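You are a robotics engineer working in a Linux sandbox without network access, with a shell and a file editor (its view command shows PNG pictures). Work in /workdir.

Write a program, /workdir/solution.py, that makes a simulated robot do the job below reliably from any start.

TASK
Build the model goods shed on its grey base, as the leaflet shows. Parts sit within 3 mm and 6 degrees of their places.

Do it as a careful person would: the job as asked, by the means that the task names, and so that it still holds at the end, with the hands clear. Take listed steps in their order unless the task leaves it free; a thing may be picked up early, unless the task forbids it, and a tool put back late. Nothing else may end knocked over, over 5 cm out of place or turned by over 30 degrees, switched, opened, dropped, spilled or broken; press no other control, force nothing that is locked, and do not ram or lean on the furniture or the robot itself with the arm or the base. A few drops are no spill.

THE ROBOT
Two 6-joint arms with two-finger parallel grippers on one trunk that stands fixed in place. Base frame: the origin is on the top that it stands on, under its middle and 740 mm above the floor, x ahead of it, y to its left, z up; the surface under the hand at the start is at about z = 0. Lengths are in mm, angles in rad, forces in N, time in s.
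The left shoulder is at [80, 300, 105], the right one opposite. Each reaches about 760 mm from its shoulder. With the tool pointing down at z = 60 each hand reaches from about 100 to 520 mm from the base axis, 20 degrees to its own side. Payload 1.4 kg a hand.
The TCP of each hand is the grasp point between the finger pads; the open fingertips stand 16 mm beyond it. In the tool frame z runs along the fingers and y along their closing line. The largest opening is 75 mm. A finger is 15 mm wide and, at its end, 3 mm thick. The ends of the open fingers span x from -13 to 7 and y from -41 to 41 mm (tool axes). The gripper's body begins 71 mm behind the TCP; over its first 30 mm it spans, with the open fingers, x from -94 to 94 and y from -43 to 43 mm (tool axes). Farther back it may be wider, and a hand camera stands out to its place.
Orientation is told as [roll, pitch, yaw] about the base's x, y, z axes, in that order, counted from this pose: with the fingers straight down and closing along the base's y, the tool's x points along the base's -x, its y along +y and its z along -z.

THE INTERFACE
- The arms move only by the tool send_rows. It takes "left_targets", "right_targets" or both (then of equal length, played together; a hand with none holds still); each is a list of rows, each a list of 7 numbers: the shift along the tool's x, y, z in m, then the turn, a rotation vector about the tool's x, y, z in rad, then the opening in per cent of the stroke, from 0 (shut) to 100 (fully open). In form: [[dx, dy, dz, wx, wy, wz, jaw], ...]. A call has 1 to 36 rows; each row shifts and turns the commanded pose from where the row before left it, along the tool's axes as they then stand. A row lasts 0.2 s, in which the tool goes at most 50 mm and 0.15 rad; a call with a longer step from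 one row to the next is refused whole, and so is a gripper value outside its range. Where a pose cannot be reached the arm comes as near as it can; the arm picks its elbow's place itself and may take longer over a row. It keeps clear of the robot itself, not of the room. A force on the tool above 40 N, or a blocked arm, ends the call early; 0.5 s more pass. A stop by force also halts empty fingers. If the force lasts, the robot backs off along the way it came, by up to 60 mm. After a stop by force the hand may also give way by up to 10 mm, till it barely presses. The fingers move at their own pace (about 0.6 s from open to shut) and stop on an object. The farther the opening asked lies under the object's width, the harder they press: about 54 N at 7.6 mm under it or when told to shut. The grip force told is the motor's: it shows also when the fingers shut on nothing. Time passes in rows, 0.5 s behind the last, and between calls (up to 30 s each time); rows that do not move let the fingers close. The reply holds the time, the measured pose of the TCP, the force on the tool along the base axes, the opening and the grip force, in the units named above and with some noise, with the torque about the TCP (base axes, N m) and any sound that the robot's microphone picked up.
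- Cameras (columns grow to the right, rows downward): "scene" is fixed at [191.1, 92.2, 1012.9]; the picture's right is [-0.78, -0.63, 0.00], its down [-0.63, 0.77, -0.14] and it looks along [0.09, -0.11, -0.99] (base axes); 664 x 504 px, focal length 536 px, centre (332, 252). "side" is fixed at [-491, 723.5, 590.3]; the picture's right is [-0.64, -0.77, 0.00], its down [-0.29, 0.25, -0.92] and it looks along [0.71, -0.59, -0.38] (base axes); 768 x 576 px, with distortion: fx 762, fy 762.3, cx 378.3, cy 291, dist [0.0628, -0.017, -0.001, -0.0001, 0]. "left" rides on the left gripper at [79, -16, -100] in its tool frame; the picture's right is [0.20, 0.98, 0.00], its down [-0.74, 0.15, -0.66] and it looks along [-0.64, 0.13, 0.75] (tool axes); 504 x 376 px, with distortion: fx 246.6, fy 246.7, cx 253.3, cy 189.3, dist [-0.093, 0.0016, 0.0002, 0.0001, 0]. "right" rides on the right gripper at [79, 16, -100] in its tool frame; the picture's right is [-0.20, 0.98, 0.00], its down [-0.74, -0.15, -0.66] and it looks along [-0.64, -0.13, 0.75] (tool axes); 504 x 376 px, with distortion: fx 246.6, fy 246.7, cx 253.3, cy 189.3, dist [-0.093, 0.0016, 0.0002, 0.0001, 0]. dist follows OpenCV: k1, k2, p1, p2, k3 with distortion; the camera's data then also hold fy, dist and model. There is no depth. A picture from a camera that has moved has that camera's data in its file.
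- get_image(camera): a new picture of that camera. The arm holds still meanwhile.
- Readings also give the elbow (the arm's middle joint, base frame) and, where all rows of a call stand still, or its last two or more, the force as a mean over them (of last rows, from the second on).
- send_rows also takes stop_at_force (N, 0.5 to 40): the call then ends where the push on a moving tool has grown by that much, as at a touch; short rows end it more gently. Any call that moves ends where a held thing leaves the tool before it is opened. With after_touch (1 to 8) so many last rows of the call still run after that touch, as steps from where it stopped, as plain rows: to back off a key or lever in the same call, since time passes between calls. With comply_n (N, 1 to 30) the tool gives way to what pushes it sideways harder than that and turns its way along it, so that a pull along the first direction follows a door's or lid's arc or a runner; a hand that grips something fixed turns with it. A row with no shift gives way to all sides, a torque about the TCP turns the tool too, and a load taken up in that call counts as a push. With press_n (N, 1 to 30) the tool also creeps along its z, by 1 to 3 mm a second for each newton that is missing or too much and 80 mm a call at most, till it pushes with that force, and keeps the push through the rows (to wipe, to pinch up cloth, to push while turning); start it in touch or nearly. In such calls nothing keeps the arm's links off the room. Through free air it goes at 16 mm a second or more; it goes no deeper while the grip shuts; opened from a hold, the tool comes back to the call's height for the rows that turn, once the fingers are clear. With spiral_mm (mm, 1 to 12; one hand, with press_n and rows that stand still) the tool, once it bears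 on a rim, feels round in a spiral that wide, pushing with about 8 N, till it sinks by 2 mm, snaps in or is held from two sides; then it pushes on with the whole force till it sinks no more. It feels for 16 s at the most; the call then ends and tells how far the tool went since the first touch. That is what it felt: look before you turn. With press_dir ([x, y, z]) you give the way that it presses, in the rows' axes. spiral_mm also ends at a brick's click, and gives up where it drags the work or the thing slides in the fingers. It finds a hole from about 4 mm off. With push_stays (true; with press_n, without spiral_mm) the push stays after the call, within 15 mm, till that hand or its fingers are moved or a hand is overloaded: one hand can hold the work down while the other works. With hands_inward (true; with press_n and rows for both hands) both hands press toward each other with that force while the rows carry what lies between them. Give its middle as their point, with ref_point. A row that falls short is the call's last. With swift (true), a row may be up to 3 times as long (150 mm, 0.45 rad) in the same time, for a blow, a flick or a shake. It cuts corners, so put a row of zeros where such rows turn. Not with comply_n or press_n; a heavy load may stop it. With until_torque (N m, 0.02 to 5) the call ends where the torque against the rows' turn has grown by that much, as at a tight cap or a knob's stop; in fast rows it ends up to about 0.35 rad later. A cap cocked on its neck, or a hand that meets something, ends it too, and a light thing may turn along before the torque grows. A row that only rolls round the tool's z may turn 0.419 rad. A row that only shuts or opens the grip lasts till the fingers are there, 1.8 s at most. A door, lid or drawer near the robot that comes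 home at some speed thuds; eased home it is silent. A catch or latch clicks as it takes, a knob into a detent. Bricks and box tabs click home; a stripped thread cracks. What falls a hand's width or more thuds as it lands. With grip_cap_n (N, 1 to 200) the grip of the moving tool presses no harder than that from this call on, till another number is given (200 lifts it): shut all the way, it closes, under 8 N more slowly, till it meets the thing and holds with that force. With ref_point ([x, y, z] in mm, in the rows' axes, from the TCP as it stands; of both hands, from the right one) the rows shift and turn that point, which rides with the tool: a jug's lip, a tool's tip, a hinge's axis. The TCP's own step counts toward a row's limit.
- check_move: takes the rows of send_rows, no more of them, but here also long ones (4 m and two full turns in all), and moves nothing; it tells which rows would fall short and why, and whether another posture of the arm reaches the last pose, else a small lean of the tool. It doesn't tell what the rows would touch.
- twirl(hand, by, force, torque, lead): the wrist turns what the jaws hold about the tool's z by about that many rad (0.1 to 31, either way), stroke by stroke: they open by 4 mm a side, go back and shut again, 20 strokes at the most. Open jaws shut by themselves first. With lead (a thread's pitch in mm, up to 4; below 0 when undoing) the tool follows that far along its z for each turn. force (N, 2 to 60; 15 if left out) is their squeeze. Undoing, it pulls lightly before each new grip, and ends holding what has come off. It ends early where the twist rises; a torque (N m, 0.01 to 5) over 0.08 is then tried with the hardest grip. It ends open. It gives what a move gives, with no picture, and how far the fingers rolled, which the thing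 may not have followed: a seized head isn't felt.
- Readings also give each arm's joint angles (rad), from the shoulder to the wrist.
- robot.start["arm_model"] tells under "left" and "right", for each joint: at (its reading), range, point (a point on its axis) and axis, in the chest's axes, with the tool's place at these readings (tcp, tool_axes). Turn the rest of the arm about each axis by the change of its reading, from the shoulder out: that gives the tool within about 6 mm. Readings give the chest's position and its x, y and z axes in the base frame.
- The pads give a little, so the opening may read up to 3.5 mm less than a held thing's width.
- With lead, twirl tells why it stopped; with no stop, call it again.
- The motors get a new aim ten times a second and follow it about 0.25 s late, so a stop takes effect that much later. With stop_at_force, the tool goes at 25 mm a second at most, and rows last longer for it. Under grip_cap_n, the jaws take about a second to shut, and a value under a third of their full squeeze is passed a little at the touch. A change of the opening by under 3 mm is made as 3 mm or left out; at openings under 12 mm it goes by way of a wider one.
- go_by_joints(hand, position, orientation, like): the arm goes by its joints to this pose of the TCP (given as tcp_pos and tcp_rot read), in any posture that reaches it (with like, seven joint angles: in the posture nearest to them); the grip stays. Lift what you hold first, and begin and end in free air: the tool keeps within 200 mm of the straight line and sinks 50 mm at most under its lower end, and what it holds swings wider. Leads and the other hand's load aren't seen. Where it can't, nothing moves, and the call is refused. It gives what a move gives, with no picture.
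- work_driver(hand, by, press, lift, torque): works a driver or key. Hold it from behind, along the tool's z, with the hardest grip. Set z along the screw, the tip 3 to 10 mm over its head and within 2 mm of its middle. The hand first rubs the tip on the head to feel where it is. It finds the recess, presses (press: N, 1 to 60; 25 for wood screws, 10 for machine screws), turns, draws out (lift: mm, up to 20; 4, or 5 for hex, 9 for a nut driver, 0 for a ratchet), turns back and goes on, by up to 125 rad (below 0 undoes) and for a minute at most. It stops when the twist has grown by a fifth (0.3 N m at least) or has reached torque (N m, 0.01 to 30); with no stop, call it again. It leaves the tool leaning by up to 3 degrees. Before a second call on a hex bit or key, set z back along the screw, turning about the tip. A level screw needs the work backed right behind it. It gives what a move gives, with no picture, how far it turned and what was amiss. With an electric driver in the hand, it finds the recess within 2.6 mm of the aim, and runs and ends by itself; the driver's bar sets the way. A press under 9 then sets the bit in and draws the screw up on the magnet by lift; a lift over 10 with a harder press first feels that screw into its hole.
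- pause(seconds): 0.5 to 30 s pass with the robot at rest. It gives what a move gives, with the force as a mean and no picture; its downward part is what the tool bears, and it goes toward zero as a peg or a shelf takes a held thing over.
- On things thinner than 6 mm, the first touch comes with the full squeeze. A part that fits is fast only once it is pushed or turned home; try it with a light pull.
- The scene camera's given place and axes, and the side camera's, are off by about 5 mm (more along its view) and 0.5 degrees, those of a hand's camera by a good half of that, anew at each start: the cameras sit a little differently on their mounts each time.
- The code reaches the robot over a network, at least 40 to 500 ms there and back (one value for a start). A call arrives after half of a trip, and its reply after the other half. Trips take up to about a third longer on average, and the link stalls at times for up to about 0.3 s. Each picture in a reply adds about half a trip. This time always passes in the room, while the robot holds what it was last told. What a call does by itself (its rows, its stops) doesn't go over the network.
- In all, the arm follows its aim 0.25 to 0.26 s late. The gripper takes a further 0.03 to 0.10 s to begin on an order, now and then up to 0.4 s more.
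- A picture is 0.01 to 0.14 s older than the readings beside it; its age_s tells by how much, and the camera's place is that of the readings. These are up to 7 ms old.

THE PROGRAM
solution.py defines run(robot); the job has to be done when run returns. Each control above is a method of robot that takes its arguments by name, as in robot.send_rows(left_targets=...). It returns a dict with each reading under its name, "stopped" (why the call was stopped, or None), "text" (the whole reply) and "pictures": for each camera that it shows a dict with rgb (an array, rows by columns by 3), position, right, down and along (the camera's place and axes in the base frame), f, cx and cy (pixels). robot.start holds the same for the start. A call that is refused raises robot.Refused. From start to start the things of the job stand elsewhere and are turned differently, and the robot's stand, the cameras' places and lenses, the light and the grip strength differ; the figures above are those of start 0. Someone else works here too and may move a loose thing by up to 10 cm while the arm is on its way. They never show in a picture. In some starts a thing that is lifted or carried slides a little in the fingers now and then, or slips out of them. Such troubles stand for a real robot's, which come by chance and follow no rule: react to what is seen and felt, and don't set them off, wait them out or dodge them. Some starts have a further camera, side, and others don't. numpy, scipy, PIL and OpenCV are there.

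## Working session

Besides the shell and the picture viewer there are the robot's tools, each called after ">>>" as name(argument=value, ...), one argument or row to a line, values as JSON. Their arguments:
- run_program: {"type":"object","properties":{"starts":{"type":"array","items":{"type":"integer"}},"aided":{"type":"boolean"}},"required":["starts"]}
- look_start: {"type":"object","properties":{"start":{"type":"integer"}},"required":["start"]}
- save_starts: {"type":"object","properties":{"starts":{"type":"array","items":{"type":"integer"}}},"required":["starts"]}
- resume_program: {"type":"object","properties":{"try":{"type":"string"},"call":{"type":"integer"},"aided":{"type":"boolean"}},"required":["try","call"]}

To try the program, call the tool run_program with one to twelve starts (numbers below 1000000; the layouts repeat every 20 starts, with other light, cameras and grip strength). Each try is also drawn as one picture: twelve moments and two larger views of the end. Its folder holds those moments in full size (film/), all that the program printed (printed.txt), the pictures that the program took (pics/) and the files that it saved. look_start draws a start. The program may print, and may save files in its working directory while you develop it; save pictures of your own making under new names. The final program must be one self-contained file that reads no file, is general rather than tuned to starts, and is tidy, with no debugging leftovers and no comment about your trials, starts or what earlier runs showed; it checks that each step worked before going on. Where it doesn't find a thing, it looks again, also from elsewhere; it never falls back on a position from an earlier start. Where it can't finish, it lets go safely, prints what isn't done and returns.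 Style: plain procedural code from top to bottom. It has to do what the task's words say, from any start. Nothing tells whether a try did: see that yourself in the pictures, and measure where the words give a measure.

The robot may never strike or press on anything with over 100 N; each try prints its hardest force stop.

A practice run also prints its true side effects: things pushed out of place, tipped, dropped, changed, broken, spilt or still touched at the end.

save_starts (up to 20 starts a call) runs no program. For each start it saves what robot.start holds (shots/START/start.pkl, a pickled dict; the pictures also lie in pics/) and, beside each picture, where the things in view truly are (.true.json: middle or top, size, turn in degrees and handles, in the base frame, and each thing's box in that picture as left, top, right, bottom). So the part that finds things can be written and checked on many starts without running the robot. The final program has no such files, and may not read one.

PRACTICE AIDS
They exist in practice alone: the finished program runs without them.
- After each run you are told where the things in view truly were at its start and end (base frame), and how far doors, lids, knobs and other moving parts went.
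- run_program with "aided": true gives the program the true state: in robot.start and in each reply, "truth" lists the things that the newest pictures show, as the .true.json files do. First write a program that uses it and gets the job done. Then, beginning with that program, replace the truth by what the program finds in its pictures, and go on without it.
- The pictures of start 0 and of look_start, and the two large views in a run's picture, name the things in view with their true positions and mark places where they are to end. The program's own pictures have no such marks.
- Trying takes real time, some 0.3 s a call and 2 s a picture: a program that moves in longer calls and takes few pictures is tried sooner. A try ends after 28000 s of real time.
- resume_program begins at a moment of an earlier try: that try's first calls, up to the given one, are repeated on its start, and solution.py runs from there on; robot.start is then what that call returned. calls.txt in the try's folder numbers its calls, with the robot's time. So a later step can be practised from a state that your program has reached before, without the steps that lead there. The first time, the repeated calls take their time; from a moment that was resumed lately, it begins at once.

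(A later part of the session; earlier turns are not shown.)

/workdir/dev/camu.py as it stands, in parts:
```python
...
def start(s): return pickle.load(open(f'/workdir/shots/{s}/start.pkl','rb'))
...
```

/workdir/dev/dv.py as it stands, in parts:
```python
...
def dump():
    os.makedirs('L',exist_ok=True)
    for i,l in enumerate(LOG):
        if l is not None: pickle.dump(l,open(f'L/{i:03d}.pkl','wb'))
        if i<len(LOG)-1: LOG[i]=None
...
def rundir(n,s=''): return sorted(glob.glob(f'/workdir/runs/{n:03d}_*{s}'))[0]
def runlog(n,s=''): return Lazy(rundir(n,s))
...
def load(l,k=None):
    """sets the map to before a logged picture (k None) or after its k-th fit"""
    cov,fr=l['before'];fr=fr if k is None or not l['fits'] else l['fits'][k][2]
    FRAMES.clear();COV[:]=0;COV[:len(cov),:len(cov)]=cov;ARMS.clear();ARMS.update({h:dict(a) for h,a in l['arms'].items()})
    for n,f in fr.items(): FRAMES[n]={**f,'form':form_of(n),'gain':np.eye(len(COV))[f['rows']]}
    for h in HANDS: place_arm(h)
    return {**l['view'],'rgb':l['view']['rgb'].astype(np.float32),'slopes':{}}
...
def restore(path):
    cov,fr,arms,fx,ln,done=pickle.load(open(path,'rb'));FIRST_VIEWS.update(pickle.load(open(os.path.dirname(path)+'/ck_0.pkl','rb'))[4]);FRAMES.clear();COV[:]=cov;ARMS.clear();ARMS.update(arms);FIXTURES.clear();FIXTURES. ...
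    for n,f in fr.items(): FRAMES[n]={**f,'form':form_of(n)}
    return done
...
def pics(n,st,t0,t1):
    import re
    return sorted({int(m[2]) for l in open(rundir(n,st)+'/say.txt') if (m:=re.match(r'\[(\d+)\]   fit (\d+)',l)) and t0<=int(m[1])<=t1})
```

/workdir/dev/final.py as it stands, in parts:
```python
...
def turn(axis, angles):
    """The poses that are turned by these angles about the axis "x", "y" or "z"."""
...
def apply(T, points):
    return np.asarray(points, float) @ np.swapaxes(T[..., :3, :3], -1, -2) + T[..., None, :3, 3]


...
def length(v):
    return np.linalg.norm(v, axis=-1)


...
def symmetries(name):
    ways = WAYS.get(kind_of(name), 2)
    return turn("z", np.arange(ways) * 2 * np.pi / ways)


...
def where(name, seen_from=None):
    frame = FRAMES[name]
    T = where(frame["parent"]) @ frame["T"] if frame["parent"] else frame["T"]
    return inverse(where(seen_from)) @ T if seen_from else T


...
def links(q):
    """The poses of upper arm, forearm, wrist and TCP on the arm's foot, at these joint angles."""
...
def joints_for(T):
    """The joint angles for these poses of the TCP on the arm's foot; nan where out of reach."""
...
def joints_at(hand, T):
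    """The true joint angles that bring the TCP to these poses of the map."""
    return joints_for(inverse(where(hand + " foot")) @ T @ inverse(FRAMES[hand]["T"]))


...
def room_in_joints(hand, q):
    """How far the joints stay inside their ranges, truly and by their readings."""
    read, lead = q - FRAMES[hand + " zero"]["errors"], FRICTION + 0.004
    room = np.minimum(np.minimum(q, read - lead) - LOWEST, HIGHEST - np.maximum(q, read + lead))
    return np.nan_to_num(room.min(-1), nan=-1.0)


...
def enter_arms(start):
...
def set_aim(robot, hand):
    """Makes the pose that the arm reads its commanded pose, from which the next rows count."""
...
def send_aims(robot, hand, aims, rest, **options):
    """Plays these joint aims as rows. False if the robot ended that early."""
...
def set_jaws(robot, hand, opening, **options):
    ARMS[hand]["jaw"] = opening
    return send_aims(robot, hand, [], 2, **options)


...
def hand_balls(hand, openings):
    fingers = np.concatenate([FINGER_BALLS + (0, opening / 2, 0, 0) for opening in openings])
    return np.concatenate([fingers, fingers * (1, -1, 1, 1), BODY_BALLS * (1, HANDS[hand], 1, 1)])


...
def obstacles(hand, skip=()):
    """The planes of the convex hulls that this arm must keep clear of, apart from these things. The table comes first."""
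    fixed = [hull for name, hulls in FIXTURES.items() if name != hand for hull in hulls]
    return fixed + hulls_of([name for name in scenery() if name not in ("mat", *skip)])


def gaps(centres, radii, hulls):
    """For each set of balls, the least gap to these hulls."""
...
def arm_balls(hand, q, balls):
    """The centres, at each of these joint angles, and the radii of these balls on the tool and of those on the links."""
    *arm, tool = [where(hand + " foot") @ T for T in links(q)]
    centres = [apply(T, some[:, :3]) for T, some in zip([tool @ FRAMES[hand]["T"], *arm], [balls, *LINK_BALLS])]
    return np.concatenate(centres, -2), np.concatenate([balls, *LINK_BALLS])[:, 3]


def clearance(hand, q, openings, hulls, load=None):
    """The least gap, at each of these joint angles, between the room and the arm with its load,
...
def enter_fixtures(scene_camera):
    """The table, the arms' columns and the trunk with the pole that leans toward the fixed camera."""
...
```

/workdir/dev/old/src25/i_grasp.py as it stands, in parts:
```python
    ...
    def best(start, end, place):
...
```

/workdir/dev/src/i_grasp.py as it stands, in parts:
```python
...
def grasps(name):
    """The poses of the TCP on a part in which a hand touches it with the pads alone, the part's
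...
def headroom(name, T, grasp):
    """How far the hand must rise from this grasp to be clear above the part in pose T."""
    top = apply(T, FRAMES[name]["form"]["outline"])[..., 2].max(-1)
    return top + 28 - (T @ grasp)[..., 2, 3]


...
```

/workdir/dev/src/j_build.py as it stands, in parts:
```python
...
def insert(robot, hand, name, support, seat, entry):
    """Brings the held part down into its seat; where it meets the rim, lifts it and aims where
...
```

View /workdir/v/a.png

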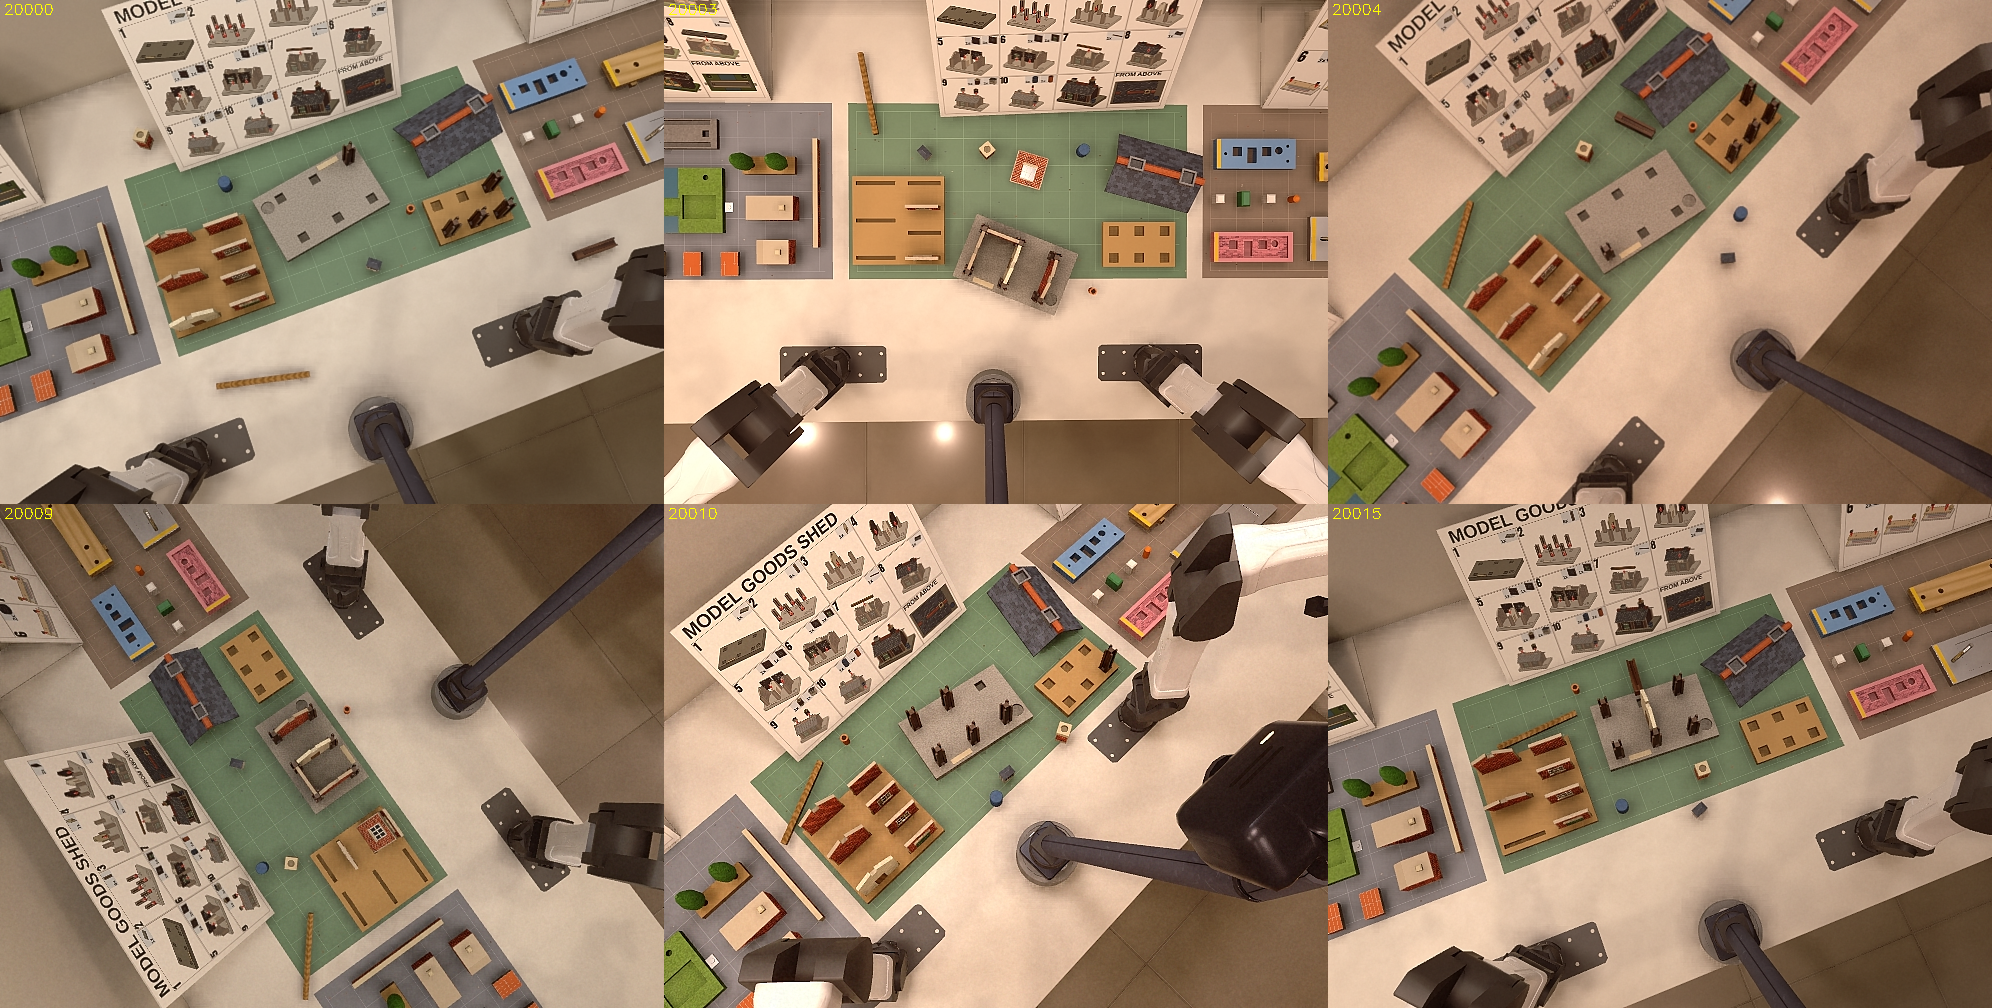

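```bash
cd /workdir/dev; cat > t65.py <<'EOF'
from dv import *
restore(rundir(40,'20010')+'/ck_5.pkl')
name='post 6';T=where(name);print(T[:3,3],where('right foot')[:3,3],where('left foot')[:3,3],FRAMES['right zero']['errors'])
poses,widths,firm=grasps(name)
hand='right'
P=(symmetries(name)[:,None]@poses).reshape(-1,4,4);tools=T@P
hulls=obstacles(hand,[name])
for k,t in enumerate(tools):
    if t[2,2]>0.05 or abs(t[2,0])>.92: continue
    h=headroom(name,T,P[k])*np.array([0,.2,.5,1]);q=joints_at(hand,at(z=h,yaw=0*h)@t)
    r=room_in_joints(hand,q).min()
    if r>-0.02:
        print(k,(t[:3,3]-T[:3,3]).round(),t[:3,2].round(2),t[:3,0].round(1),round(r,3),clearance(hand,q,(16,31),hulls).round(1),clearance(hand,q,(16,31),[]).round(1))
EOF
OMP_NUM_THREADS=1 python t65.py; cat plan3.py; ls ../runs | grep -e 010$ -e 030$
```

```text
[ 161.67 -322.75    4.28] [  59.54 -300.94  104.15] [ 49.45 306.38  97.74] [ 0.    0.01 -0.   -0.01  0.   -0.01]
13 [-0.  0. 57.] [ 0.64  0.01 -0.77] [-0.8 -0.  -0.6] 0.236 [-55.  -46.1 -41.5 -54.3] [-55.  -46.1 -41.5 -54.3]
14 [-0.  0. 57.] [ 0.5   0.   -0.87] [-0.9 -0.  -0.5] 0.275 [-39.8 -46.6 -54.3 -44.2] [-39.8 -46.6 -54.3 -44.2]
15 [-0.  0. 57.] [ 0.34  0.   -0.94] [-0.9 -0.  -0.3] 0.243 [-56.4 -58.2 -49.2 -27.9] [-56.4 -58.2 -49.2 -27.9]
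16 [-0.  0. 57.] [ 0.17  0.   -0.98] [-1.  -0.  -0.2] 0.196 [-55.9 -47.  -33.4 -22.2] [-55.9 -47.  -33.4 -22.2]
17 [-0.  0. 57.] [ 0. -0. -1.] [-1. -0. -0.] 0.142 [-38.3 -29.5 -24.9 -14.7] [-38.3 -29.5 -24.9 -14.7]
18 [-0.  0. 57.] [-0.17 -0.   -0.98] [-1.  -0.   0.2] 0.083 [-22.3 -22.  -18.4  -5.8] [-22.3 -22.  -18.4  -5.8]
19 [-0.  0. 57.] [-0.34 -0.   -0.94] [-0.9 -0.   0.3] 0.023 [-17.1 -15.3  -9.9  -1.3] [-17.1 -15.3  -9.9  -1.3]
48 [-6.  0. 64.] [ 0.64  0.01 -0.77] [-0.8 -0.  -0.6] 0.214 [-46.5 -39.4 -40.7 -48.6] [-46.5 -39.4 -40.7 -48.6]
49 [-5.  0. 65.] [ 0.5   0.   -0.87] [-0.9 -0.  -0.5] 0.254 [-42.6 -47.3 -50.2 -41.4] [-42.6 -47.3 -50.2 -41.4]
50 [-3.  0. 65.] [ 0.34  0.   -0.94] [-0.9 -0.  -0.3] 0.231 [-55.3 -52.4 -44.  -28.3] [-55.3 -52.4 -44.  -28.3]
51 [-2.  0. 66.] [ 0.17  0.   -0.98] [-1.  -0.  -0.2] 0.191 [-47.  -39.8 -29.2 -22.9] [-47.  -39.8 -29.2 -22.9]
52 [-0.  0. 66.] [ 0. -0. -1.] [-1. -0. -0.] 0.142 [-29.6 -26.  -23.6 -14.8] [-29.6 -26.  -23.6 -14.8]
53 [ 1.  0. 66.] [-0.17 -0.   -0.98] [-1.  -0.   0.2] 0.086 [-21.1 -19.7 -15.6  -5.1] [-21.1 -19.7 -15.6  -5.1]
54 [ 3.  0. 65.] [-0.34 -0.   -0.94] [-0.9 -0.   0.3] 0.025 [-13.5 -11.1  -6.   -0. ] [-13.5 -11.1  -6.   -0. ]
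84 [-8. -0. 66.] [ 0.64  0.01 -0.77] [-0.8 -0.  -0.6] 0.194 [-43.6 -37.1 -40.1 -46.8] [-43.6 -37.1 -40.1 -46.8]
85 [-6.  0. 67.] [ 0.5   0.   -0.87] [-0.9 -0.  -0.5] 0.247 [-43.3 -46.9 -48.6 -40.4] [-43.3 -46.9 -48.6 -40.4]
86 [-4.  0. 68.] [ 0.34  0.   -0.94] [-0.9 -0.  -0.3] 0.228 [-53.6 -50.2 -42.3 -28.7] [-53.6 -50.2 -42.3 -28.7]
87 [-2.  0. 69.] [ 0.17  0.   -0.98] [-1.  -0.  -0.2] 0.19 [-44.  -37.4 -29.2 -23.1] [-44.  -37.4 -29.2 -23.1]
88 [-0.  0. 69.] [ 0. -0. -1.] [-1. -0. -0.] 0.142 [-26.7 -25.7 -23.1 -14.8] [-26.7 -25.7 -23.1 -14.8]
89 [ 2.  0. 69.] [-0.17 -0.   -0.98] [-1.  -0.   0.2] 0.086 [-20.3 -18.7 -14.6  -4.9] [-20.3 -18.7 -14.6  -4.9]
90 [ 4.  0. 68.] [-0.34 -0.   -0.94] [-0.9 -0.   0.3] 0.026 [-12.1  -9.6  -4.7   0.4] [-12.1  -9.6  -4.7   0.4]
120 [-6. -0. 52.] [ 0.64  0.01 -0.77] [-0.8 -0.  -0.6] 0.214 [-53.9 -48.1 -36.2 -48.6] [-53.9 -48.1 -36.2 -48.6]
121 [-5.  0. 53.] [ 0.5   0.   -0.87] [-0.9 -0.  -0.5] 0.254 [-39.2 -41.2 -49.5 -41.4] [-39.2 -41.2 -49.5 -41.4]
122 [-3.  0. 53.] [ 0.34  0.   -0.94] [-0.9 -0.  -0.3] 0.231 [-51.9 -55.5 -48.9 -28.3] [-51.9 -55.5 -48.9 -28.3]
123 [-2.  0. 54.] [ 0.17  0.   -0.98] [-1.  -0.  -0.2] 0.191 [-58.5 -49.2 -34.8 -22.9] [-58.5 -49.2 -34.8 -22.9]
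124 [-0.  0. 54.] [ 0. -0. -1.] [-1. -0. -0.] 0.142 [-41.2 -31.8 -25.2 -14.7] [-41.2 -31.8 -25.2 -14.7]
125 [ 2.  0. 54.] [-0.17 -0.   -0.98] [-1.  -0.   0.2] 0.086 [-21.8 -21.3 -18.1  -5.1] [-21.8 -21.3 -18.1  -5.1]
126 [ 3.  0. 53.] [-0.34 -0.   -0.94] [-0.9 -0.   0.3] 0.025 [-15.5 -14.1  -9.   -0. ] [-15.5 -14.1  -9.   -0. ]
156 [-8. -0. 54.] [ 0.64  0.01 -0.77] [-0.8 -0.  -0.6] 0.194 [-51.6 -45.6 -35.9 -46.8] [-51.6 -45.6 -35.9 -46.8]
157 [-6. -0. 55.] [ 0.5   0.   -0.87] [-0.9 -0.  -0.5] 0.247 [-36.3 -41.6 -48.3 -40.4] [-36.3 -41.6 -48.3 -40.4]
158 [-4.  0. 56.] [ 0.34  0.   -0.94] [-0.9 -0.  -0.3] 0.228 [-52.6 -54.3 -47.2 -28.7] [-52.6 -54.3 -47.2 -28.7]
159 [-2.  0. 57.] [ 0.17  0.   -0.98] [-1.  -0.  -0.2] 0.19 [-55.6 -46.8 -33.3 -23.1] [-55.6 -46.8 -33.3 -23.1]
160 [-0.  0. 57.] [ 0. -0. -1.] [-1. -0. -0.] 0.142 [-38.3 -29.5 -24.9 -14.7] [-38.3 -29.5 -24.9 -14.7]
161 [ 2.  0. 57.] [-0.17 -0.   -0.98] [-1.  -0.   0.2] 0.086 [-21.  -20.8 -17.2  -4.9] [-21.  -20.8 -17.2  -4.9]
162 [ 4.  0. 56.] [-0.34 -0.   -0.94] [-0.9 -0.   0.3] 0.026 [-14.6 -12.9  -7.7   0.4] [-14.6 -12.9  -7.7   0.4]
194 [-0.  0. 57.] [-0.    0.17 -0.98] [ 0.  -1.  -0.2] 0.001 [-26.7 -22.8 -15.5 -13.8] [-26.7 -22.8 -15.5 -13.8]
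195 [-0.  0. 57.] [ 0. -0. -1.] [ 0. -1.  0.] 0.036 [-28.  -24.4 -17.  -13.3] [-28.  -24.4 -17.  -13.3]
196 [-0.  0. 57.] [ 0.   -0.17 -0.98] [ 0.  -1.   0.2] 0.039 [-31.4 -27.6 -19.8 -12.6] [-31.4 -27.6 -19.8 -12.6]
197 [-0.  0. 57.] [ 0.   -0.34 -0.94] [ 0.  -0.9  0.3] 0.028 [-33.5 -30.  -22.4 -12. ] [-33.5 -30.  -22.4 -12. ]
198 [-0.  0. 57.] [ 0.01 -0.5  -0.87] [ 0.  -0.9  0.5] 0.012 [-34.2 -31.4 -24.6 -11.5] [-34.2 -31.4 -24.6 -11.5]
199 [-0.  0. 57.] [ 0.01 -0.64 -0.77] [ 0.  -0.8  0.6] -0.001 [-33.3 -31.6 -26.1 -12.9] [-33.3 -31.6 -26.1 -12.9]
200 [-0.  0. 57.] [ 0.01 -0.77 -0.64] [ 0.  -0.6  0.8] -0.011 [-30.8 -30.5 -26.9 -14.6] [-30.8 -30.5 -26.9 -14.6]
201 [-0.  0. 57.] [ 0.01 -0.87 -0.5 ] [ 0.  -0.5  0.9] -0.019 [-27.1 -28.2 -26.7 -17.3] [-27.1 -28.2 -26.7 -17.3]
229 [-0. -1. 66.] [-0.    0.17 -0.98] [ 0.  -1.  -0.2] -0.0 [-23.3 -19.6 -13.2 -13.2] [-23.3 -19.6 -13.2 -13.2]
230 [-0.  0. 66.] [ 0. -0. -1.] [ 0. -1.  0.] 0.036 [-24.4 -20.6 -14.7 -13.3] [-24.4 -20.6 -14.7 -13.3]
231 [-0.  2. 66.] [ 0.   -0.17 -0.98] [ 0.  -1.   0.2] 0.04 [-28.1 -24.2 -17.1 -13.2] [-28.1 -24.2 -17.1 -13.2]
232 [-0.  3. 65.] [ 0.   -0.34 -0.94] [ 0.  -0.9  0.3] 0.028 [-30.5 -26.7 -19.7 -13.1] [-30.5 -26.7 -19.7 -13.1]
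233 [-0.  5. 65.] [ 0.01 -0.5  -0.87] [ 0.  -0.9  0.5] 0.012 [-31.2 -28.  -21.6 -13. ] [-31.2 -28.  -21.6 -13. ]
234 [-0.  6. 64.] [ 0.01 -0.64 -0.77] [ 0.  -0.8  0.6] -0.004 [-30.3 -28.  -22.7 -13. ] [-30.3 -28.  -22.7 -13. ]
235 [-0.  7. 63.] [ 0.01 -0.77 -0.64] [ 0.  -0.6  0.8] -0.017 [-27.6 -26.5 -22.8 -13. ] [-27.6 -26.5 -22.8 -13. ]
265 [-0. -2. 69.] [-0.    0.17 -0.98] [ 0.  -1.  -0.2] -0.001 [-22.  -18.4 -12.4 -13.1] [-22.  -18.4 -12.4 -13.1]
266 [-0.  0. 69.] [ 0. -0. -1.] [ 0. -1.  0.] 0.036 [-22.9 -19.2 -13.9 -13.3] [-22.9 -19.2 -13.9 -13.3]
267 [-0.  2. 69.] [ 0.   -0.17 -0.98] [ 0.  -1.   0.2] 0.04 [-26.7 -22.8 -16.1 -13.3] [-26.7 -22.8 -16.1 -13.3]
268 [-0.  4. 68.] [ 0.   -0.34 -0.94] [ 0.  -0.9  0.3] 0.028 [-29.1 -25.4 -18.8 -13.4] [-29.1 -25.4 -18.8 -13.4]
269 [-0.  6. 67.] [ 0.01 -0.5  -0.87] [ 0.  -0.9  0.5] 0.011 [-29.9 -26.7 -20.6 -13.5] [-29.9 -26.7 -20.6 -13.5]
270 [-0.  8. 66.] [ 0.01 -0.64 -0.77] [ 0.  -0.8  0.6] -0.004 [-28.9 -26.5 -21.4 -13.5] [-28.9 -26.5 -21.4 -13.5]
271 [-0.  9. 65.] [ 0.01 -0.77 -0.64] [ 0.  -0.6  0.8] -0.019 [-26.2 -25.  -21.3 -13.6] [-26.2 -25.  -21.3 -13.6]
301 [-0. -2. 54.] [-0.    0.17 -0.98] [ 0.  -1.  -0.2] -0.0 [-28.3 -24.4 -16.8 -13.2] [-28.3 -24.4 -16.8 -13.2]
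302 [-0.  0. 54.] [ 0. -0. -1.] [ 0. -1.  0.] 0.036 [-28.9 -25.5 -17.7 -13.3] [-28.9 -25.5 -17.7 -13.3]
303 [-0.  2. 54.] [ 0.   -0.17 -0.98] [ 0.  -1.   0.2] 0.04 [-32.7 -29.1 -21.1 -13.1] [-32.7 -29.1 -21.1 -13.1]
304 [-0.  3. 53.] [ 0.   -0.34 -0.94] [ 0.  -0.9  0.3] 0.028 [-34.6 -31.4 -23.7 -13.1] [-34.6 -31.4 -23.7 -13.1]
305 [-0.  5. 53.] [ 0.01 -0.5  -0.87] [ 0.  -0.9  0.5] 0.012 [-34.2 -31.9 -25.2 -13. ] [-34.2 -31.9 -25.2 -13. ]
306 [-0.  6. 52.] [ 0.01 -0.64 -0.77] [ 0.  -0.8  0.6] -0.003 [-31.5 -30.6 -25.7 -13. ] [-31.5 -30.6 -25.7 -13. ]
307 [-0.  7. 51.] [ 0.01 -0.77 -0.64] [ 0.  -0.6  0.8] -0.017 [-26.9 -27.7 -25.  -13. ] [-26.9 -27.7 -25.  -13. ]
337 [-0. -2. 57.] [-0.    0.17 -0.98] [ 0.  -1.  -0.2] -0.001 [-27.3 -23.4 -16.1 -13. ] [-27.3 -23.4 -16.1 -13. ]
338 [-0.  0. 57.] [ 0. -0. -1.] [ 0. -1.  0.] 0.036 [-28.  -24.4 -17.  -13.3] [-28.  -24.4 -17.  -13.3]
339 [-0.  2. 57.] [ 0.   -0.17 -0.98] [ 0.  -1.   0.2] 0.04 [-31.9 -28.2 -20.2 -13.3] [-31.9 -28.2 -20.2 -13.3]
340 [-0.  4. 56.] [ 0.   -0.34 -0.94] [ 0.  -0.9  0.3] 0.028 [-33.9 -30.4 -22.8 -13.4] [-33.9 -30.4 -22.8 -13.4]
341 [-0.  6. 55.] [ 0.01 -0.5  -0.87] [ 0.  -0.9  0.5] 0.011 [-33.4 -30.9 -24.2 -13.4] [-33.4 -30.9 -24.2 -13.4]
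342 [-0.  8. 54.] [ 0.01 -0.64 -0.77] [ 0.  -0.8  0.6] -0.004 [-30.7 -29.5 -24.4 -13.5] [-30.7 -29.5 -24.4 -13.5]
343 [-0.  9. 53.] [ 0.01 -0.77 -0.64] [ 0.  -0.6  0.8] -0.019 [-26.  -26.4 -23.5 -13.6] [-26.  -26.4 -23.5 -13.6]
549 [-0.  0. 57.] [ 0.   -0.34 -0.94] [-0.   0.9 -0.3] 0.031 [-35.2 -31.5 -23.6 -14.4] [-35.2 -31.5 -23.6 -14.4]
550 [-0.  0. 57.] [ 0.   -0.17 -0.98] [-0.   1.  -0.2] 0.075 [-32.5 -28.6 -20.6 -14.7] [-32.5 -28.6 -20.6 -14.7]
551 [-0.  0. 57.] [ 0. -0. -1.] [-0.  1. -0.] 0.082 [-28.4 -24.7 -17.1 -14.8] [-28.4 -24.7 -17.1 -14.8]
552 [-0.  0. 57.] [-0.    0.17 -0.98] [-0.   1.   0.2] 0.066 [-23.5 -20.3 -13.3 -14.8] [-23.5 -20.3 -13.3 -14.8]
553 [-0.  0. 57.] [-0.    0.34 -0.94] [-0.   0.9  0.3] 0.04 [-18.1 -15.5 -12.6 -14.7] [-18.1 -15.5 -12.6 -14.7]
554 [-0.  0. 57.] [-0.    0.5  -0.87] [-0.   0.9  0.5] 0.011 [-12.4 -10.5 -12.6 -14.5] [-12.4 -10.5 -12.6 -14.5]
584 [-0.  3. 65.] [ 0.   -0.34 -0.94] [-0.   0.9 -0.3] 0.022 [-32.1 -28.2 -21.  -15.5] [-32.1 -28.2 -21.  -15.5]
585 [-0.  2. 66.] [ 0.   -0.17 -0.98] [-0.   1.  -0.2] 0.072 [-29.1 -25.1 -17.9 -15.3] [-29.1 -25.1 -17.9 -15.3]
586 [-0.  0. 66.] [ 0. -0. -1.] [-0.  1. -0.] 0.082 [-24.8 -21.  -14.1 -14.9] [-24.8 -21.  -14.1 -14.9]
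587 [-0. -1. 66.] [-0.    0.17 -0.98] [-0.   1.   0.2] 0.067 [-19.5 -16.1 -13.2 -14.3] [-19.5 -16.1 -13.2 -14.3]
588 [-0. -3. 65.] [-0.    0.34 -0.94] [-0.   0.9  0.3] 0.042 [-13.6 -10.8 -12.6 -13.6] [-13.6 -10.8 -12.6 -13.6]
589 [-0. -4. 65.] [-0.    0.5  -0.87] [-0.   0.9  0.5] 0.011 [ -7.5  -8.8 -11.9 -12.9] [ -7.5  -8.8 -11.9 -12.9]
620 [-0.  4. 68.] [ 0.   -0.34 -0.94] [-0.   0.9 -0.3] 0.019 [-30.8 -26.9 -20.  -15.8] [-30.8 -26.9 -20.  -15.8]
621 [-0.  2. 69.] [ 0.   -0.17 -0.98] [-0.   1.  -0.2] 0.071 [-27.7 -23.8 -16.9 -15.5] [-27.7 -23.8 -16.9 -15.5]
622 [-0.  0. 69.] [ 0. -0. -1.] [-0.  1. -0.] 0.082 [-23.3 -19.6 -14.  -14.9] [-23.3 -19.6 -14.  -14.9]
623 [-0. -2. 69.] [-0.    0.17 -0.98] [-0.   1.   0.2] 0.068 [-17.9 -14.6 -13.3 -14.1] [-17.9 -14.6 -13.3 -14.1]
624 [-0. -4. 68.] [-0.    0.34 -0.94] [-0.   0.9  0.3] 0.042 [-11.9  -9.9 -12.4 -13.2] [-11.9  -9.9 -12.4 -13.2]
625 [-0. -6. 67.] [-0.    0.5  -0.87] [-0.   0.9  0.5] 0.011 [ -6.4  -9.  -11.6 -12.3] [ -6.4  -9.  -11.6 -12.3]
656 [-0.  3. 53.] [ 0.   -0.34 -0.94] [-0.   0.9 -0.3] 0.022 [-36.5 -33.1 -25.  -15.5] [-36.5 -33.1 -25.  -15.5]
657 [-0.  2. 54.] [ 0.   -0.17 -0.98] [-0.   1.  -0.2] 0.072 [-33.9 -30.2 -22.  -15.3] [-33.9 -30.2 -22.  -15.3]
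658 [-0.  0. 54.] [ 0. -0. -1.] [-0.  1. -0.] 0.082 [-29.3 -25.8 -18.  -14.8] [-29.3 -25.8 -18.  -14.8]
659 [-0. -2. 54.] [-0.    0.17 -0.98] [-0.   1.   0.2] 0.067 [-23.4 -20.4 -13.4 -14.2] [-23.4 -20.4 -13.4 -14.2]
660 [-0. -3. 53.] [-0.    0.34 -0.94] [-0.   0.9  0.3] 0.042 [-16.5 -14.3 -11.1 -13.6] [-16.5 -14.3 -11.1 -13.6]
661 [-0. -4. 53.] [-0.    0.5  -0.87] [-0.   0.9  0.5] 0.011 [ -9.3  -7.9 -10.5 -12.9] [ -9.3  -7.9 -10.5 -12.9]
692 [-0.  4. 56.] [ 0.   -0.34 -0.94] [-0.   0.9 -0.3] 0.019 [-35.8 -32.1 -24.1 -15.8] [-35.8 -32.1 -24.1 -15.8]
693 [-0.  2. 57.] [ 0.   -0.17 -0.98] [-0.   1.  -0.2] 0.071 [-33.1 -29.2 -21.1 -15.5] [-33.1 -29.2 -21.1 -15.5]
694 [-0.  0. 57.] [ 0. -0. -1.] [-0.  1. -0.] 0.082 [-28.4 -24.7 -17.1 -14.8] [-28.4 -24.7 -17.1 -14.8]
695 [-0. -2. 57.] [-0.    0.17 -0.98] [-0.   1.   0.2] 0.068 [-22.3 -19.2 -12.3 -14.1] [-22.3 -19.2 -12.3 -14.1]
696 [-0. -4. 56.] [-0.    0.34 -0.94] [-0.   0.9  0.3] 0.042 [-15.3 -12.9 -11.1 -13.2] [-15.3 -12.9 -11.1 -13.2]
697 [ 0. -6. 55.] [-0.    0.5  -0.87] [-0.   0.9  0.5] 0.011 [ -7.9  -6.3 -10.3 -12.3] [ -7.9  -6.3 -10.3 -12.3]
from plan import *
W=[0]
def s2(*a):
    if a[0]=='STEP': W[0]=a[3]
dv.say=s2
names=sys.argv[1].split(',')
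for s in range(int(sys.argv[2]),int(sys.argv[3])):
    world(s);out=[]
    for name,goal in STEPS.items():
        o=''
        for k in range(4*(name in names)):
            m=plan_move(name,goal)
            if not m: o+='*';break
            h,g,ln,wd,pl=m;o+=f"{h[0]}{round(np.arcsin(-(where(name)@g)[2,0])/DEG):d} x{(g@at(z=10))[0,3]:.0f} w{wd} :{W[0]:.2f}"
            put(name,pl[1],np.zeros((6,6)),pl[0])
            if pl[0]==goal[0]: break
            o+=' > '
        put(name,goal[1],np.zeros((6,6)),goal[0]);out+=[f'{o:50}']*(name in names)
    print('%2d'%s,' | '.join(out),flush=True)
030_start2010
031_start2030
040_start20010
```

```bash
cd /workdir; for r in 030_start2010 031_start2030; do grep -e 'STEP post' -e 'take .* post' -e 'NOTE' runs/$r/say.txt | cut -c1-120 | head -16; tail -2 runs/$r/printed.txt; tail -1 runs/$r/say.txt | cut -c1-100; done; cat dev/plan.py | head -30; python - <<'EOF'
import json
for s in range(20):
    t=json.load(open(f'/workdir/shots/{s}/pics/000_scene.true.json'))['things']
    print(s,[round(v) for v in t[3]['centre'][:2]],[round(v) for v in t[7]['centre'][:2]],end=' | ')
EOF
```

```text
[126] STEP post 1 right 0.98 tilt 0 [ 0.  0. 57.] 16 1.0 base [-78. -40.   5.] 0
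[154] take right post 1 -> True 28.0s
[163]   NOTE slid [0.65 0.72 0.57 0.48] [-0.59 -0.04  2.84 -0.03 -0.6  -0.08]
[168]   NOTE slid [0.72 0.78 0.78] [-2.75 -0.01  3.99 -0.03  3.68  0.04]
[185]   NOTE slid [0.69 0.73 0.64 0.43] [ 1.78  0.01 -2.42  0.02 -2.28 -0.01]
[208] STEP post 2 right 0.98 tilt 0 [ 0.  0. 57.] 16 1.0 base [-78.  40.   5.] 0
[227] take right post 2 -> True 19.2s
[242]   NOTE slid [0.78 0.81 0.51] [-2.21 -0.01  2.91  0.06  2.6   0.  ]
[262] STEP post 3 right 0.99 tilt 0 [ 0.  0. 57.] 16 1.0 base [-10. -40.   5.] 0
[277] take right post 3 -> True 15.7s
[299]   NOTE slid [0.76 0.78 0.41] [-2.18 -0.01  3.23 -0.04  3.66  0.03]
[314] STEP post 4 right 0.87 tilt -10 [ 2.08  0.   56.82] 16 1.0 base [-10.  40.   5.] 0
[325] take right post 4 -> True 11.6s
[335]   NOTE slid [0.71 0.72 0.68 0.61 0.55] [-1.4   0.03  2.52 -0.07  2.67 -0.  ]
[354] STEP post 5 left 0.04 tilt 60 [ 0.   10.39 63.  ] 16 0.62 None [ 358.7  -154.88    0.  ] 0
[389] take left post 5 -> True 34.9s
Not done: beam
[1922] END pot [ 0.05 -0.45 -0.08  0.06 -0.   -0.25]
[121] STEP post 1 right 0.98 tilt 0 [ 0.  0. 57.] 16 1.0 base [-78. -40.   5.] 0
[134] take right post 1 -> True 13.8s
[165] STEP post 2 right 0.98 tilt 0 [ 0.  0. 57.] 16 1.0 base [-78.  40.   5.] 0
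[179] take right post 2 -> True 14.2s
[202] STEP post 3 right 0.99 tilt 0 [ 0.  0. 57.] 16 1.0 base [-10. -40.   5.] 0
[217] take right post 3 -> True 15.2s
[250] STEP post 4 right 0.87 tilt -10 [ 2.08  0.   56.82] 16 1.0 base [-10.  40.   5.] 0
[267] take right post 4 -> True 16.6s
[319] STEP post 5 right 0.0 tilt -20 [ 0.    4.1  68.28] 16 0.84 base [ 58. -40.   5.] 0
[333] take right post 5 -> True 14.3s
[362] STEP post 6 right 0.02 tilt -30 [-0.   -6.   67.39] 16 0.8 base [58. 40.  5.] 0
[378] take right post 6 -> True 15.8s
[679]   NOTE slid [0.7  0.73 0.8  0.57 0.39] [-0.58  0.01 -0.32 -0.01 -1.78  0.11]
[1025]   NOTE slid [0.58 0.6  0.61 0.61 0.61 0.61] [-0.51 -0.09 -0.05 -0.    2.11  0.11]
[1360]   NOTE slid [0.58 0.18 0.66 0.56 0.28] [ 2.71  0.    7.6   0.    0.21 -0.  ]
[1401] NOTE recheck roof True [ 0.52  0.05 -0.2  -0.05 -0.05 -0.11]
The shed is built.
[1429] END pot [ 0.06 -0.29 -0.14  0.06 -0.02 -0.03]
from dv import *
import dv
SC={**pickle.load(open('sca.pkl','rb')),**pickle.load(open('scb.pkl','rb'))}
def world(s):
    FRAMES.clear();COV[:]=0;FIXTURES.clear();enter_arms(start(s));enter_fixtures(start(s)['pictures']['scene']['position']);enter_kit()
    FIRST_VIEWS.update({h:make_view(h+' camera',start(s)['pictures'][h]) for h in HANDS});W=SC[s][0];FRAMES['mat']['T']=W['mat'];middle=W['mat'][:2,3]
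    FIXTURES["unknown"]=beside_the_mat()
    for n in ('leaflet','base','roof','beam','chimney','barrel','vent','pot'): put(n,W[n],np.zeros((6,6)),None,FORMS[n])
if __name__=='__main__':
  W=[0]
  def s2(*a):
    if a[0]=='STEP': W[0]=a[3]
  dv.say=s2
  for s in map(int,sys.argv[1:]) if sys.argv[1:] else range(20):
    world(s);out=[];t=time.time()
    for name,goal in STEPS.items():
        o=''
        for k in range(4):
            m=plan_move(name,goal)
            if not m: o+='*';break
            h,g,ln,wd,pl=m;o+=f"{h[0]}{round(np.arcsin(-(where(name)@g)[2,0])/DEG/10):d}:{min(9,int(W[0]*10))}"
            put(name,pl[1],np.zeros((6,6)),pl[0])
            if pl[0]==goal[0]: break
            o+='>'
        put(name,goal[1],np.zeros((6,6)),goal[0]);out.append(o)
    print('%2d'%s,' '.join(out),round(time.time()-t),flush=True)
  print('  ',' '.join(f'{s[:4]:4}' for s in STEPS))
0 [260, -323] [261, 127] | 1 [260, -323] [261, 127] | 2 [210, -323] [211, 127] | 3 [260, -323] [261, 127] | 4 [260, -323] [261, 127] | 5 [260, -323] [261, 127] | 6 [260, -323] [261, 127] | 7 [260, -273] [261, 177] | 8 [260, -323] [261, 127] | 9 [260, -323] [261, 127] | 10 [160, -323] [161, 127] | 11 [260, -323] [261, 127] | 12 [260, -623] [261, -173] | 13 [210, -273] [211, 177] | 14 [210, -323] [211, 127] | 15 [260, -273] [261, 177] | 16 [210, -223] [211, 227] | 17 [260, -323] [261, 127] | 18 [260, -323] [261, 127] | 19 [260, -323] [261, 127] | 
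```

```bash
cd /workdir/dev; cat > t66.py <<'EOF'
from dv import *
def terms(hand,q,op):
    balls=hand_balls(hand,op);centres,radii=arm_balls(hand,q,balls)
    body = slice(len(balls) - len(BODY_BALLS), len(balls))
    upper_arm = centres[..., None, len(balls):len(balls) + 4, :]
    own = (length(centres[..., body, None, :] - upper_arm).min(-1) - 45 - radii[body])
    guarded = apply(links(q - FRAMES[hand + " zero"]["errors"])[3], GUARDED_HAND[:, :3] * (1, HANDS[hand], 1))
    guard = (length(guarded[..., None, :] - GUARDED_FOOT[:, :3]) - GUARDED_HAND[:, 3:] - GUARDED_FOOT[:, 3])-3
    return own.min().round(1),own.argmin(),guard.min().round(1),np.unravel_index(guard.argmin(),guard.shape)
if __name__=='__main__':
  L=runlog(31,'2030')
  for i in pics(31,'2030',319,390):
    load(L[i]);a=ARMS['right']
    if where('right')[0,3]<200: print(i,where('right')[:3,3].round(),a['q'].round(2),a['held'],terms('right',a['q'],[a['opening']]))
  restore(rundir(40,'20010')+'/ck_5.pkl')
  name='post 6';T=where(name);poses,widths,firm=grasps(name)
  P=(symmetries(name)[:,None]@poses).reshape(-1,4,4);tools=T@P
  for k in (625,697,90):
    for h in (0,10,20,40): q=joints_at('right',at(z=h)@tools[k]);print(k,h,q.round(2),terms('right',q,[31]))
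  hulls=obstacles('left',[name]);best=[]
  for k,t in enumerate(tools):
    if t[2,2]>0.05 or abs(t[2,0])>.92: continue
    h=headroom(name,T,P[k])*np.array([0,.2,.5,1]);q=joints_at('left',at(z=h,yaw=0*h)@t);r=room_in_joints('left',q).min()
    if r>0: best.append((clearance('left',q,(16,31),hulls).min().round(1),k,t[:3,2].round(2),round(r,2),[ (j,clearance('left',q,(16,31),[x]).min().round(1)) for j,x in enumerate(hulls) if clearance('left',q,(16,31),[x]).min()<3]))
  for b in sorted(best,key=first)[-5:]: print(b)
  print(list(FIXTURES))
EOF
OMP_NUM_THREADS=1 python t66.py 2>&1 | cut -c1-200 | sed 's/np.float[0-9]*//g; s/np.int64//g'; ls *.py | tr '\n' ' '; ls *.pkl *.npy 2>/dev/null
```

```text
41 [ 158. -270.  107.] [ 0.88 -0.33  2.28  1.47 -0.2   0.67] None ((38.5), (17), (-11.1), ((6), (0)))
42 [ 157. -269.   73.] [ 0.89 -0.29  2.4   1.33 -0.2   0.66] None ((24.8), (17), (-10.7), ((4), (0)))
48 [ 157. -326.  106.] [-0.96 -0.18  2.28  1.5   0.27 -0.54] None ((43.8), (8), (-12.9), ((7), (0)))
49 [ 157. -326.   71.] [-0.97 -0.13  2.38  1.34  0.27 -0.54] None ((49.7), (17), (-6.8), ((7), (0)))
625 0 [-0.96 -0.13  2.38  1.34  0.28 -0.54] ((50.5), (17), (-6.4), ((7), (0)))
625 10 [-0.96 -0.15  2.35  1.39  0.28 -0.54] ((49.8), (8), (-9.9), ((7), (0)))
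625 20 [-0.96 -0.16  2.32  1.44  0.28 -0.54] ((47.2), (8), (-11.9), ((7), (0)))
625 40 [-0.96 -0.19  2.26  1.52  0.28 -0.54] ((44.0), (8), (-11.7), ((7), (0)))
697 0 [-0.96 -0.11  2.41  1.29  0.28 -0.54] ((48.3), (17), (-7.9), ((5), (0)))
697 10 [-0.96 -0.13  2.39  1.34  0.28 -0.54] ((50.0), (17), (-6.1), ((5), (0)))
697 20 [-0.96 -0.14  2.36  1.38  0.28 -0.54] ((50.4), (8), (-9.3), ((7), (0)))
697 40 [-0.96 -0.17  2.3   1.47  0.28 -0.54] ((45.5), (8), (-12.6), ((7), (0)))
90 0 [-0.1  -0.09  2.25  1.34 -0.04  0.11] ((-12.1), (17), (10.2), ((1), (0)))
90 10 [-0.1  -0.1   2.22  1.38 -0.04  0.11] ((-8.2), (17), (18.9), ((1), (0)))
90 20 [-0.1  -0.11  2.19  1.43 -0.04  0.11] ((-3.1), (17), (22.3), ((6), (0)))
90 40 [-0.1  -0.13  2.12  1.51 -0.04  0.11] ((-0.1), (17), (22.6), ((6), (0)))
((-18.3), 546, array([ 0.01, -0.77, -0.64]), (0.2), [(7, (-18.3))])
((-17.7), 688, array([ 0.01, -0.87, -0.5 ]), (0.75), [(7, (-14.5)), (35, (-17.7))])
((-17.6), 545, array([ 0.01, -0.87, -0.5 ]), (0.67), [(7, (-17.6)), (35, (-11.8))])
((-16.5), 580, array([ 0.01, -0.87, -0.5 ]), (0.73), [(7, (-15.3)), (35, (-16.5))])
((-15.0), 616, array([ 0.01, -0.87, -0.5 ]), (0.75), [(7, (-14.5)), (35, (-15.0))])
['table', 'trunk', 'columns', 'left', 'right', 'unknown']
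bundle.py camu.py core.py diag.py dv.py e1.py e31.py e32.py e33.py e34.py e35.py e36.py e37.py e38.py ed.py ed1.py expl.py films.py final.py fitshape.py kin.py lab.py main_chk.py main_cold.py main_dev.py main_drop.py mk.py plan.py plan2.py plan3.py res.py resid.py shp.py slide.py t1.py t10.py t11.py t12.py t13.py t14.py t15.py t16.py t17.py t18.py t19.py t2.py t20.py t21.py t3.py t30.py t31.py t32.py t33.py t34.py t35.py t36.py t37.py t4.py t40.py t41.py t42.py t43.py t44.py t45.py t5.py t50.py t51.py t52.py t53.py t54.py t55.py t56.py t57.py t58.py t59.py t6.py t60.py t61.py t62.py t63.py t64.py t65.py t66.py t7.py t8.py t9.py g9.pkl
g9b.pkl
g9c.pkl
layouts.pkl
reg.pkl
s9.pkl
sca.pkl
scb.pkl
selfc.pkl
trail.pkl
```

```bash
cd /workdir/dev; cat main_chk.py; cat t61.py | head -50
```

```text
import sys; sys.path.insert(0,'/workdir/dev')
from dv import *
import dv
def run(robot):
    enter_arms(robot.start);enter_fixtures(robot.start['pictures']['scene']['position'])
    h='right';set_aim(robot,h)
    def ask(q):
        path=np.linspace(ARMS[h]['aim'],q,9);path[1:-1,1]-=0.25*np.sin(np.linspace(0,np.pi,9))[1:-1]
        T=links(path)[3];rows=[[*(s*(.001,.001,.001,1,1,1)).tolist(),30.] for s in map(offset,T,T[1:])]
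        try: return robot.check_move(right_targets=rows)['text']
        except robot.Refused as e: return 'REF '+str(e)
    q0=np.array([0.81,-0.8,2.75,0.36,0.31,0.23]);T0=links(q0)[3]
    for dz in (20,0,-10,-25): print(dz,ask(joints_for(at(z=dz)@T0))[:420])
    out=[];rng=np.random.default_rng(0)
    while len(out)<400:
        T=at(rng.uniform(90,300),0,rng.uniform(-95,60))@turn('z',rng.uniform(-np.pi,np.pi) if rng.random()<.5 else rng.normal(0,.5))@turn('y',rng.uniform(-65,40)*DEG)@DOWN
        T=turn('z',rng.uniform(-.3,1.5))@T;q=joints_for(T)
        if room_in_joints(h,q)<0.03: continue
        c,r=arm_balls(h,q,hand_balls(h,[22]));n=len(hand_balls(h,[22]))
        col=gaps(c[:n],r[:n],FIXTURES['columns']);own=clearance(h,q,[22],[]);tr=gaps(c,r,FIXTURES['trunk']);tb=gaps(c,r,FIXTURES['table'])
        if tb<0 or min(col,own,tr)>70 or min(col,own,tr)<-15: continue
        out.append((q,col,own,tr,ask(q)))
    pickle.dump(out,open('chk.pkl','wb'))
from dv import *
import dv
O=[];dv.say=lambda *a:O.append(a)
for st in ('2012','2014','2015','2016','2017','2018','2019','2026','2033'):
    L=runlog(32,st);n=len(L)
    for i in range(n-45,n):
        l=L[i]
        if l['hand']=='scene' or l['arms'][l['hand']]['held']!='pot': continue
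        o=f'{st} {i}'
        for f in (faint,lambda x:x):
            FORMS['pot']=shape([drum(6.05, (0, 20), "clay", 1.5), drum(6.7, (20, 22), "clay"), f(drum(4.2, (22, 22.05), "soot"))])
            v=load(l);check_grip(v,l['hand'],20);a=O[-1];o+=f' | {a[0][2:6]} {a[1][0]:.2f} {a[1][1:].max():.2f} {a[2][[0,2,4]]}'
        print(o)
```

```bash
cd /workdir/dev; cat > main_chk.py <<'EOF'
import sys; sys.path.insert(0,'/workdir/dev')
from dv import *
import dv
def guard(h,q):
    guarded = apply(links(q)[3], GUARDED_HAND[:, :3] * (1, HANDS[h], 1))
    return (length(guarded[..., None, :] - GUARDED_FOOT[:, :3]) - GUARDED_HAND[:, 3:] - GUARDED_FOOT[:, 3]).min()
def run(robot):
    enter_arms(robot.start);enter_fixtures(robot.start['pictures']['scene']['position'])
    h='right';set_aim(robot,h);out=[];rng=np.random.default_rng(0)
    for op in (75,31,8):
        set_jaws(robot,h,op);send_aims(robot,h,[],4)
        def ask(q):
            path=np.linspace(ARMS[h]['aim'],q,9);path[1:-1,1]-=0.25*np.sin(np.linspace(0,np.pi,9))[1:-1]
            T=links(path)[3];rows=[[*(s*(.001,.001,.001,1,1,1)).tolist(),op/.75] for s in map(offset,T,T[1:])]
            try: return robot.check_move(right_targets=rows)['text']
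            except robot.Refused as e: return 'REF '+str(e)
        n=0
        while n<450:
            T=at(rng.uniform(70,220),0,rng.uniform(-95,60))@turn('z',rng.uniform(-np.pi,np.pi))@turn('y',rng.normal(0,25)*DEG)@DOWN
            T=turn('z',rng.uniform(-1.2,1.2))@T;q=joints_for(T)
            if room_in_joints(h,q)<0.01: continue
            c,r=arm_balls(h,q,hand_balls(h,[op]))
            if gaps(c,r,FIXTURES['table'])<0 or not -28<guard(h,q)<12 or gaps(c,r,FIXTURES['trunk'])<20: continue
            out.append((op,q,ask(q)));n+=1
    pickle.dump(out,open('chk.pkl','wb'))
EOF
cp main_chk.py ../solution.py
```

```text
(no output)
```

>>> run_program(
  starts=[10],
)

```text
start 10: the program ran to its end; ended at 159 s after 1357 calls; force stops 0; side effects: none; picture: runs/041_start10/film.png
truly, at the start (base frame, mm): goods shed base middle [264.0, -71.0, 10.0], turned -100.0 degrees; grooved timber post middle [160.0, -227.0, 41.0], turned -90.0 degrees; grooved timber post middle [160.0, -275.0, 41.0], turned -90.0 degrees; grooved timber post middle [160.0, -323.0, 41.0], turned -90.0 degrees; grooved timber post middle [210.0, -227.0, 41.0], turned -90.0 degrees; grooved timber post middle [210.0, -275.0, 41.0], turned -90.0 degrees; grooved timber post middle [210.0, -323.0, 41.0], turned -90.0 degrees; door panel middle [161.0, 127.0, 35.0], turned -90.0 degrees; window panel middle [207.0, 127.0, 35.0], turned -90.0 degrees; window panel middle [253.0, 127.0, 35.0], turned -90.0 degrees; plain brick panel middle [299.0, 127.0, 35.0], turned -90.0 degrees; plastered partition middle [161.0, 217.0, 50.0], turned -90.0 degrees; brick gable middle [230.0, 217.0, 50.0], turned -90.0 degrees; brick gable middle [300.0, 217.0,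 50.0], turned -90.0 degrees; ridge beam middle [355.0, 227.0, 8.0], turned -63.0 degrees; slate roof middle [339.0, -324.0, 26.0], turned -13.0 degrees
truly, at the end (base frame, mm): goods shed base middle [264.0, -71.0, 10.0], turned -100.0 degrees; grooved timber post middle [160.0, -227.0, 41.0], turned -90.0 degrees; grooved timber post middle [160.0, -275.0, 41.0], turned -90.0 degrees; grooved timber post middle [160.0, -323.0, 41.0], turned -90.0 degrees; grooved timber post middle [210.0, -227.0, 41.0], turned -90.0 degrees; grooved timber post middle [210.0, -275.0, 41.0], turned -90.0 degrees; grooved timber post middle [210.0, -323.0, 41.0], turned -90.0 degrees; door panel middle [161.0, 127.0, 35.0], turned -90.0 degrees; window panel middle [207.0, 127.0, 35.0], turned -90.0 degrees; window panel middle [253.0, 127.0, 35.0], turned -90.0 degrees; plain brick panel middle [299.0, 127.0, 35.0], turned -90.0 degrees; plastered partition middle [161.0, 217.0, 50.0], turned -90.0 degrees; brick gable middle [230.0, 217.0, 50.0], turned -90.0 degrees; brick gable middle [300.0, 217.0, 50.0], turned -90.0 degrees; ridge beam middle [355.0, 227.0, 8.0], turned -63.0 degrees; slate roof middle [339.0, -324.0, 26.0], turned -13.0 degrees
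```

```bash
cd /workdir/dev; cat > t67.py <<'EOF'
from dv import *
import re,collections
D=pickle.load(open('../runs/041_start10/chk.pkl','rb'))
print(collections.Counter((op,re.sub(r'[-\d.]+','#',t)[:150]) for op,q,t in D).most_common(12))
print(D[0][2][:600]);print(D[5][2][:600])
EOF
python t67.py
```

```text
[((8, 'every row is in reach'), 301), ((31, 'every row is in reach'), 290), ((75, "right hand would fall short: row # (row #: the arm would meet the robot's body; short by # mm and # rad; no clear posture reaches the last pose from h"), 227), ((75, 'every row is in reach'), 188), ((31, "right hand would fall short: row # (row #: the arm would meet the robot's body; short by # mm and # rad; no clear posture reaches the last pose from h"), 136), ((8, "right hand would fall short: row # (row #: the arm would meet the robot's body; short by # mm and # rad; no clear posture reaches the last pose from h"), 129), ((75, "right hand would fall short: row #, # (row #: the arm would meet the robot's body; short by # mm and # rad; no clear posture reaches the last pose fro"), 32), ((31, "right hand would fall short: row #, # (row #: the arm would meet the robot's body; short by # mm and # rad; no clear posture reaches the last pose fro"), 24), ((8, "right hand would fall short: row #, # (row #: the arm would meet the robot's body; short by # mm and # rad; no clear posture reaches the last pose fro"), 19), ((75, "right hand would fall short: row #, #, # (row #: the arm would meet the robot's body; short by # mm and # rad; no clear posture reaches the last pose "), 3), ((8, "right hand would fall short: row #, #, # (row #: the arm would meet the robot's body; short by # mm and # rad; no clear posture reaches the last pose "), 1)]
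right hand would fall short: row 7, 8 (row 7: the arm would meet the robot's body; short by 17.0 mm and 0.07 rad; no clear posture reaches the last pose from here)
every row is in reach
```

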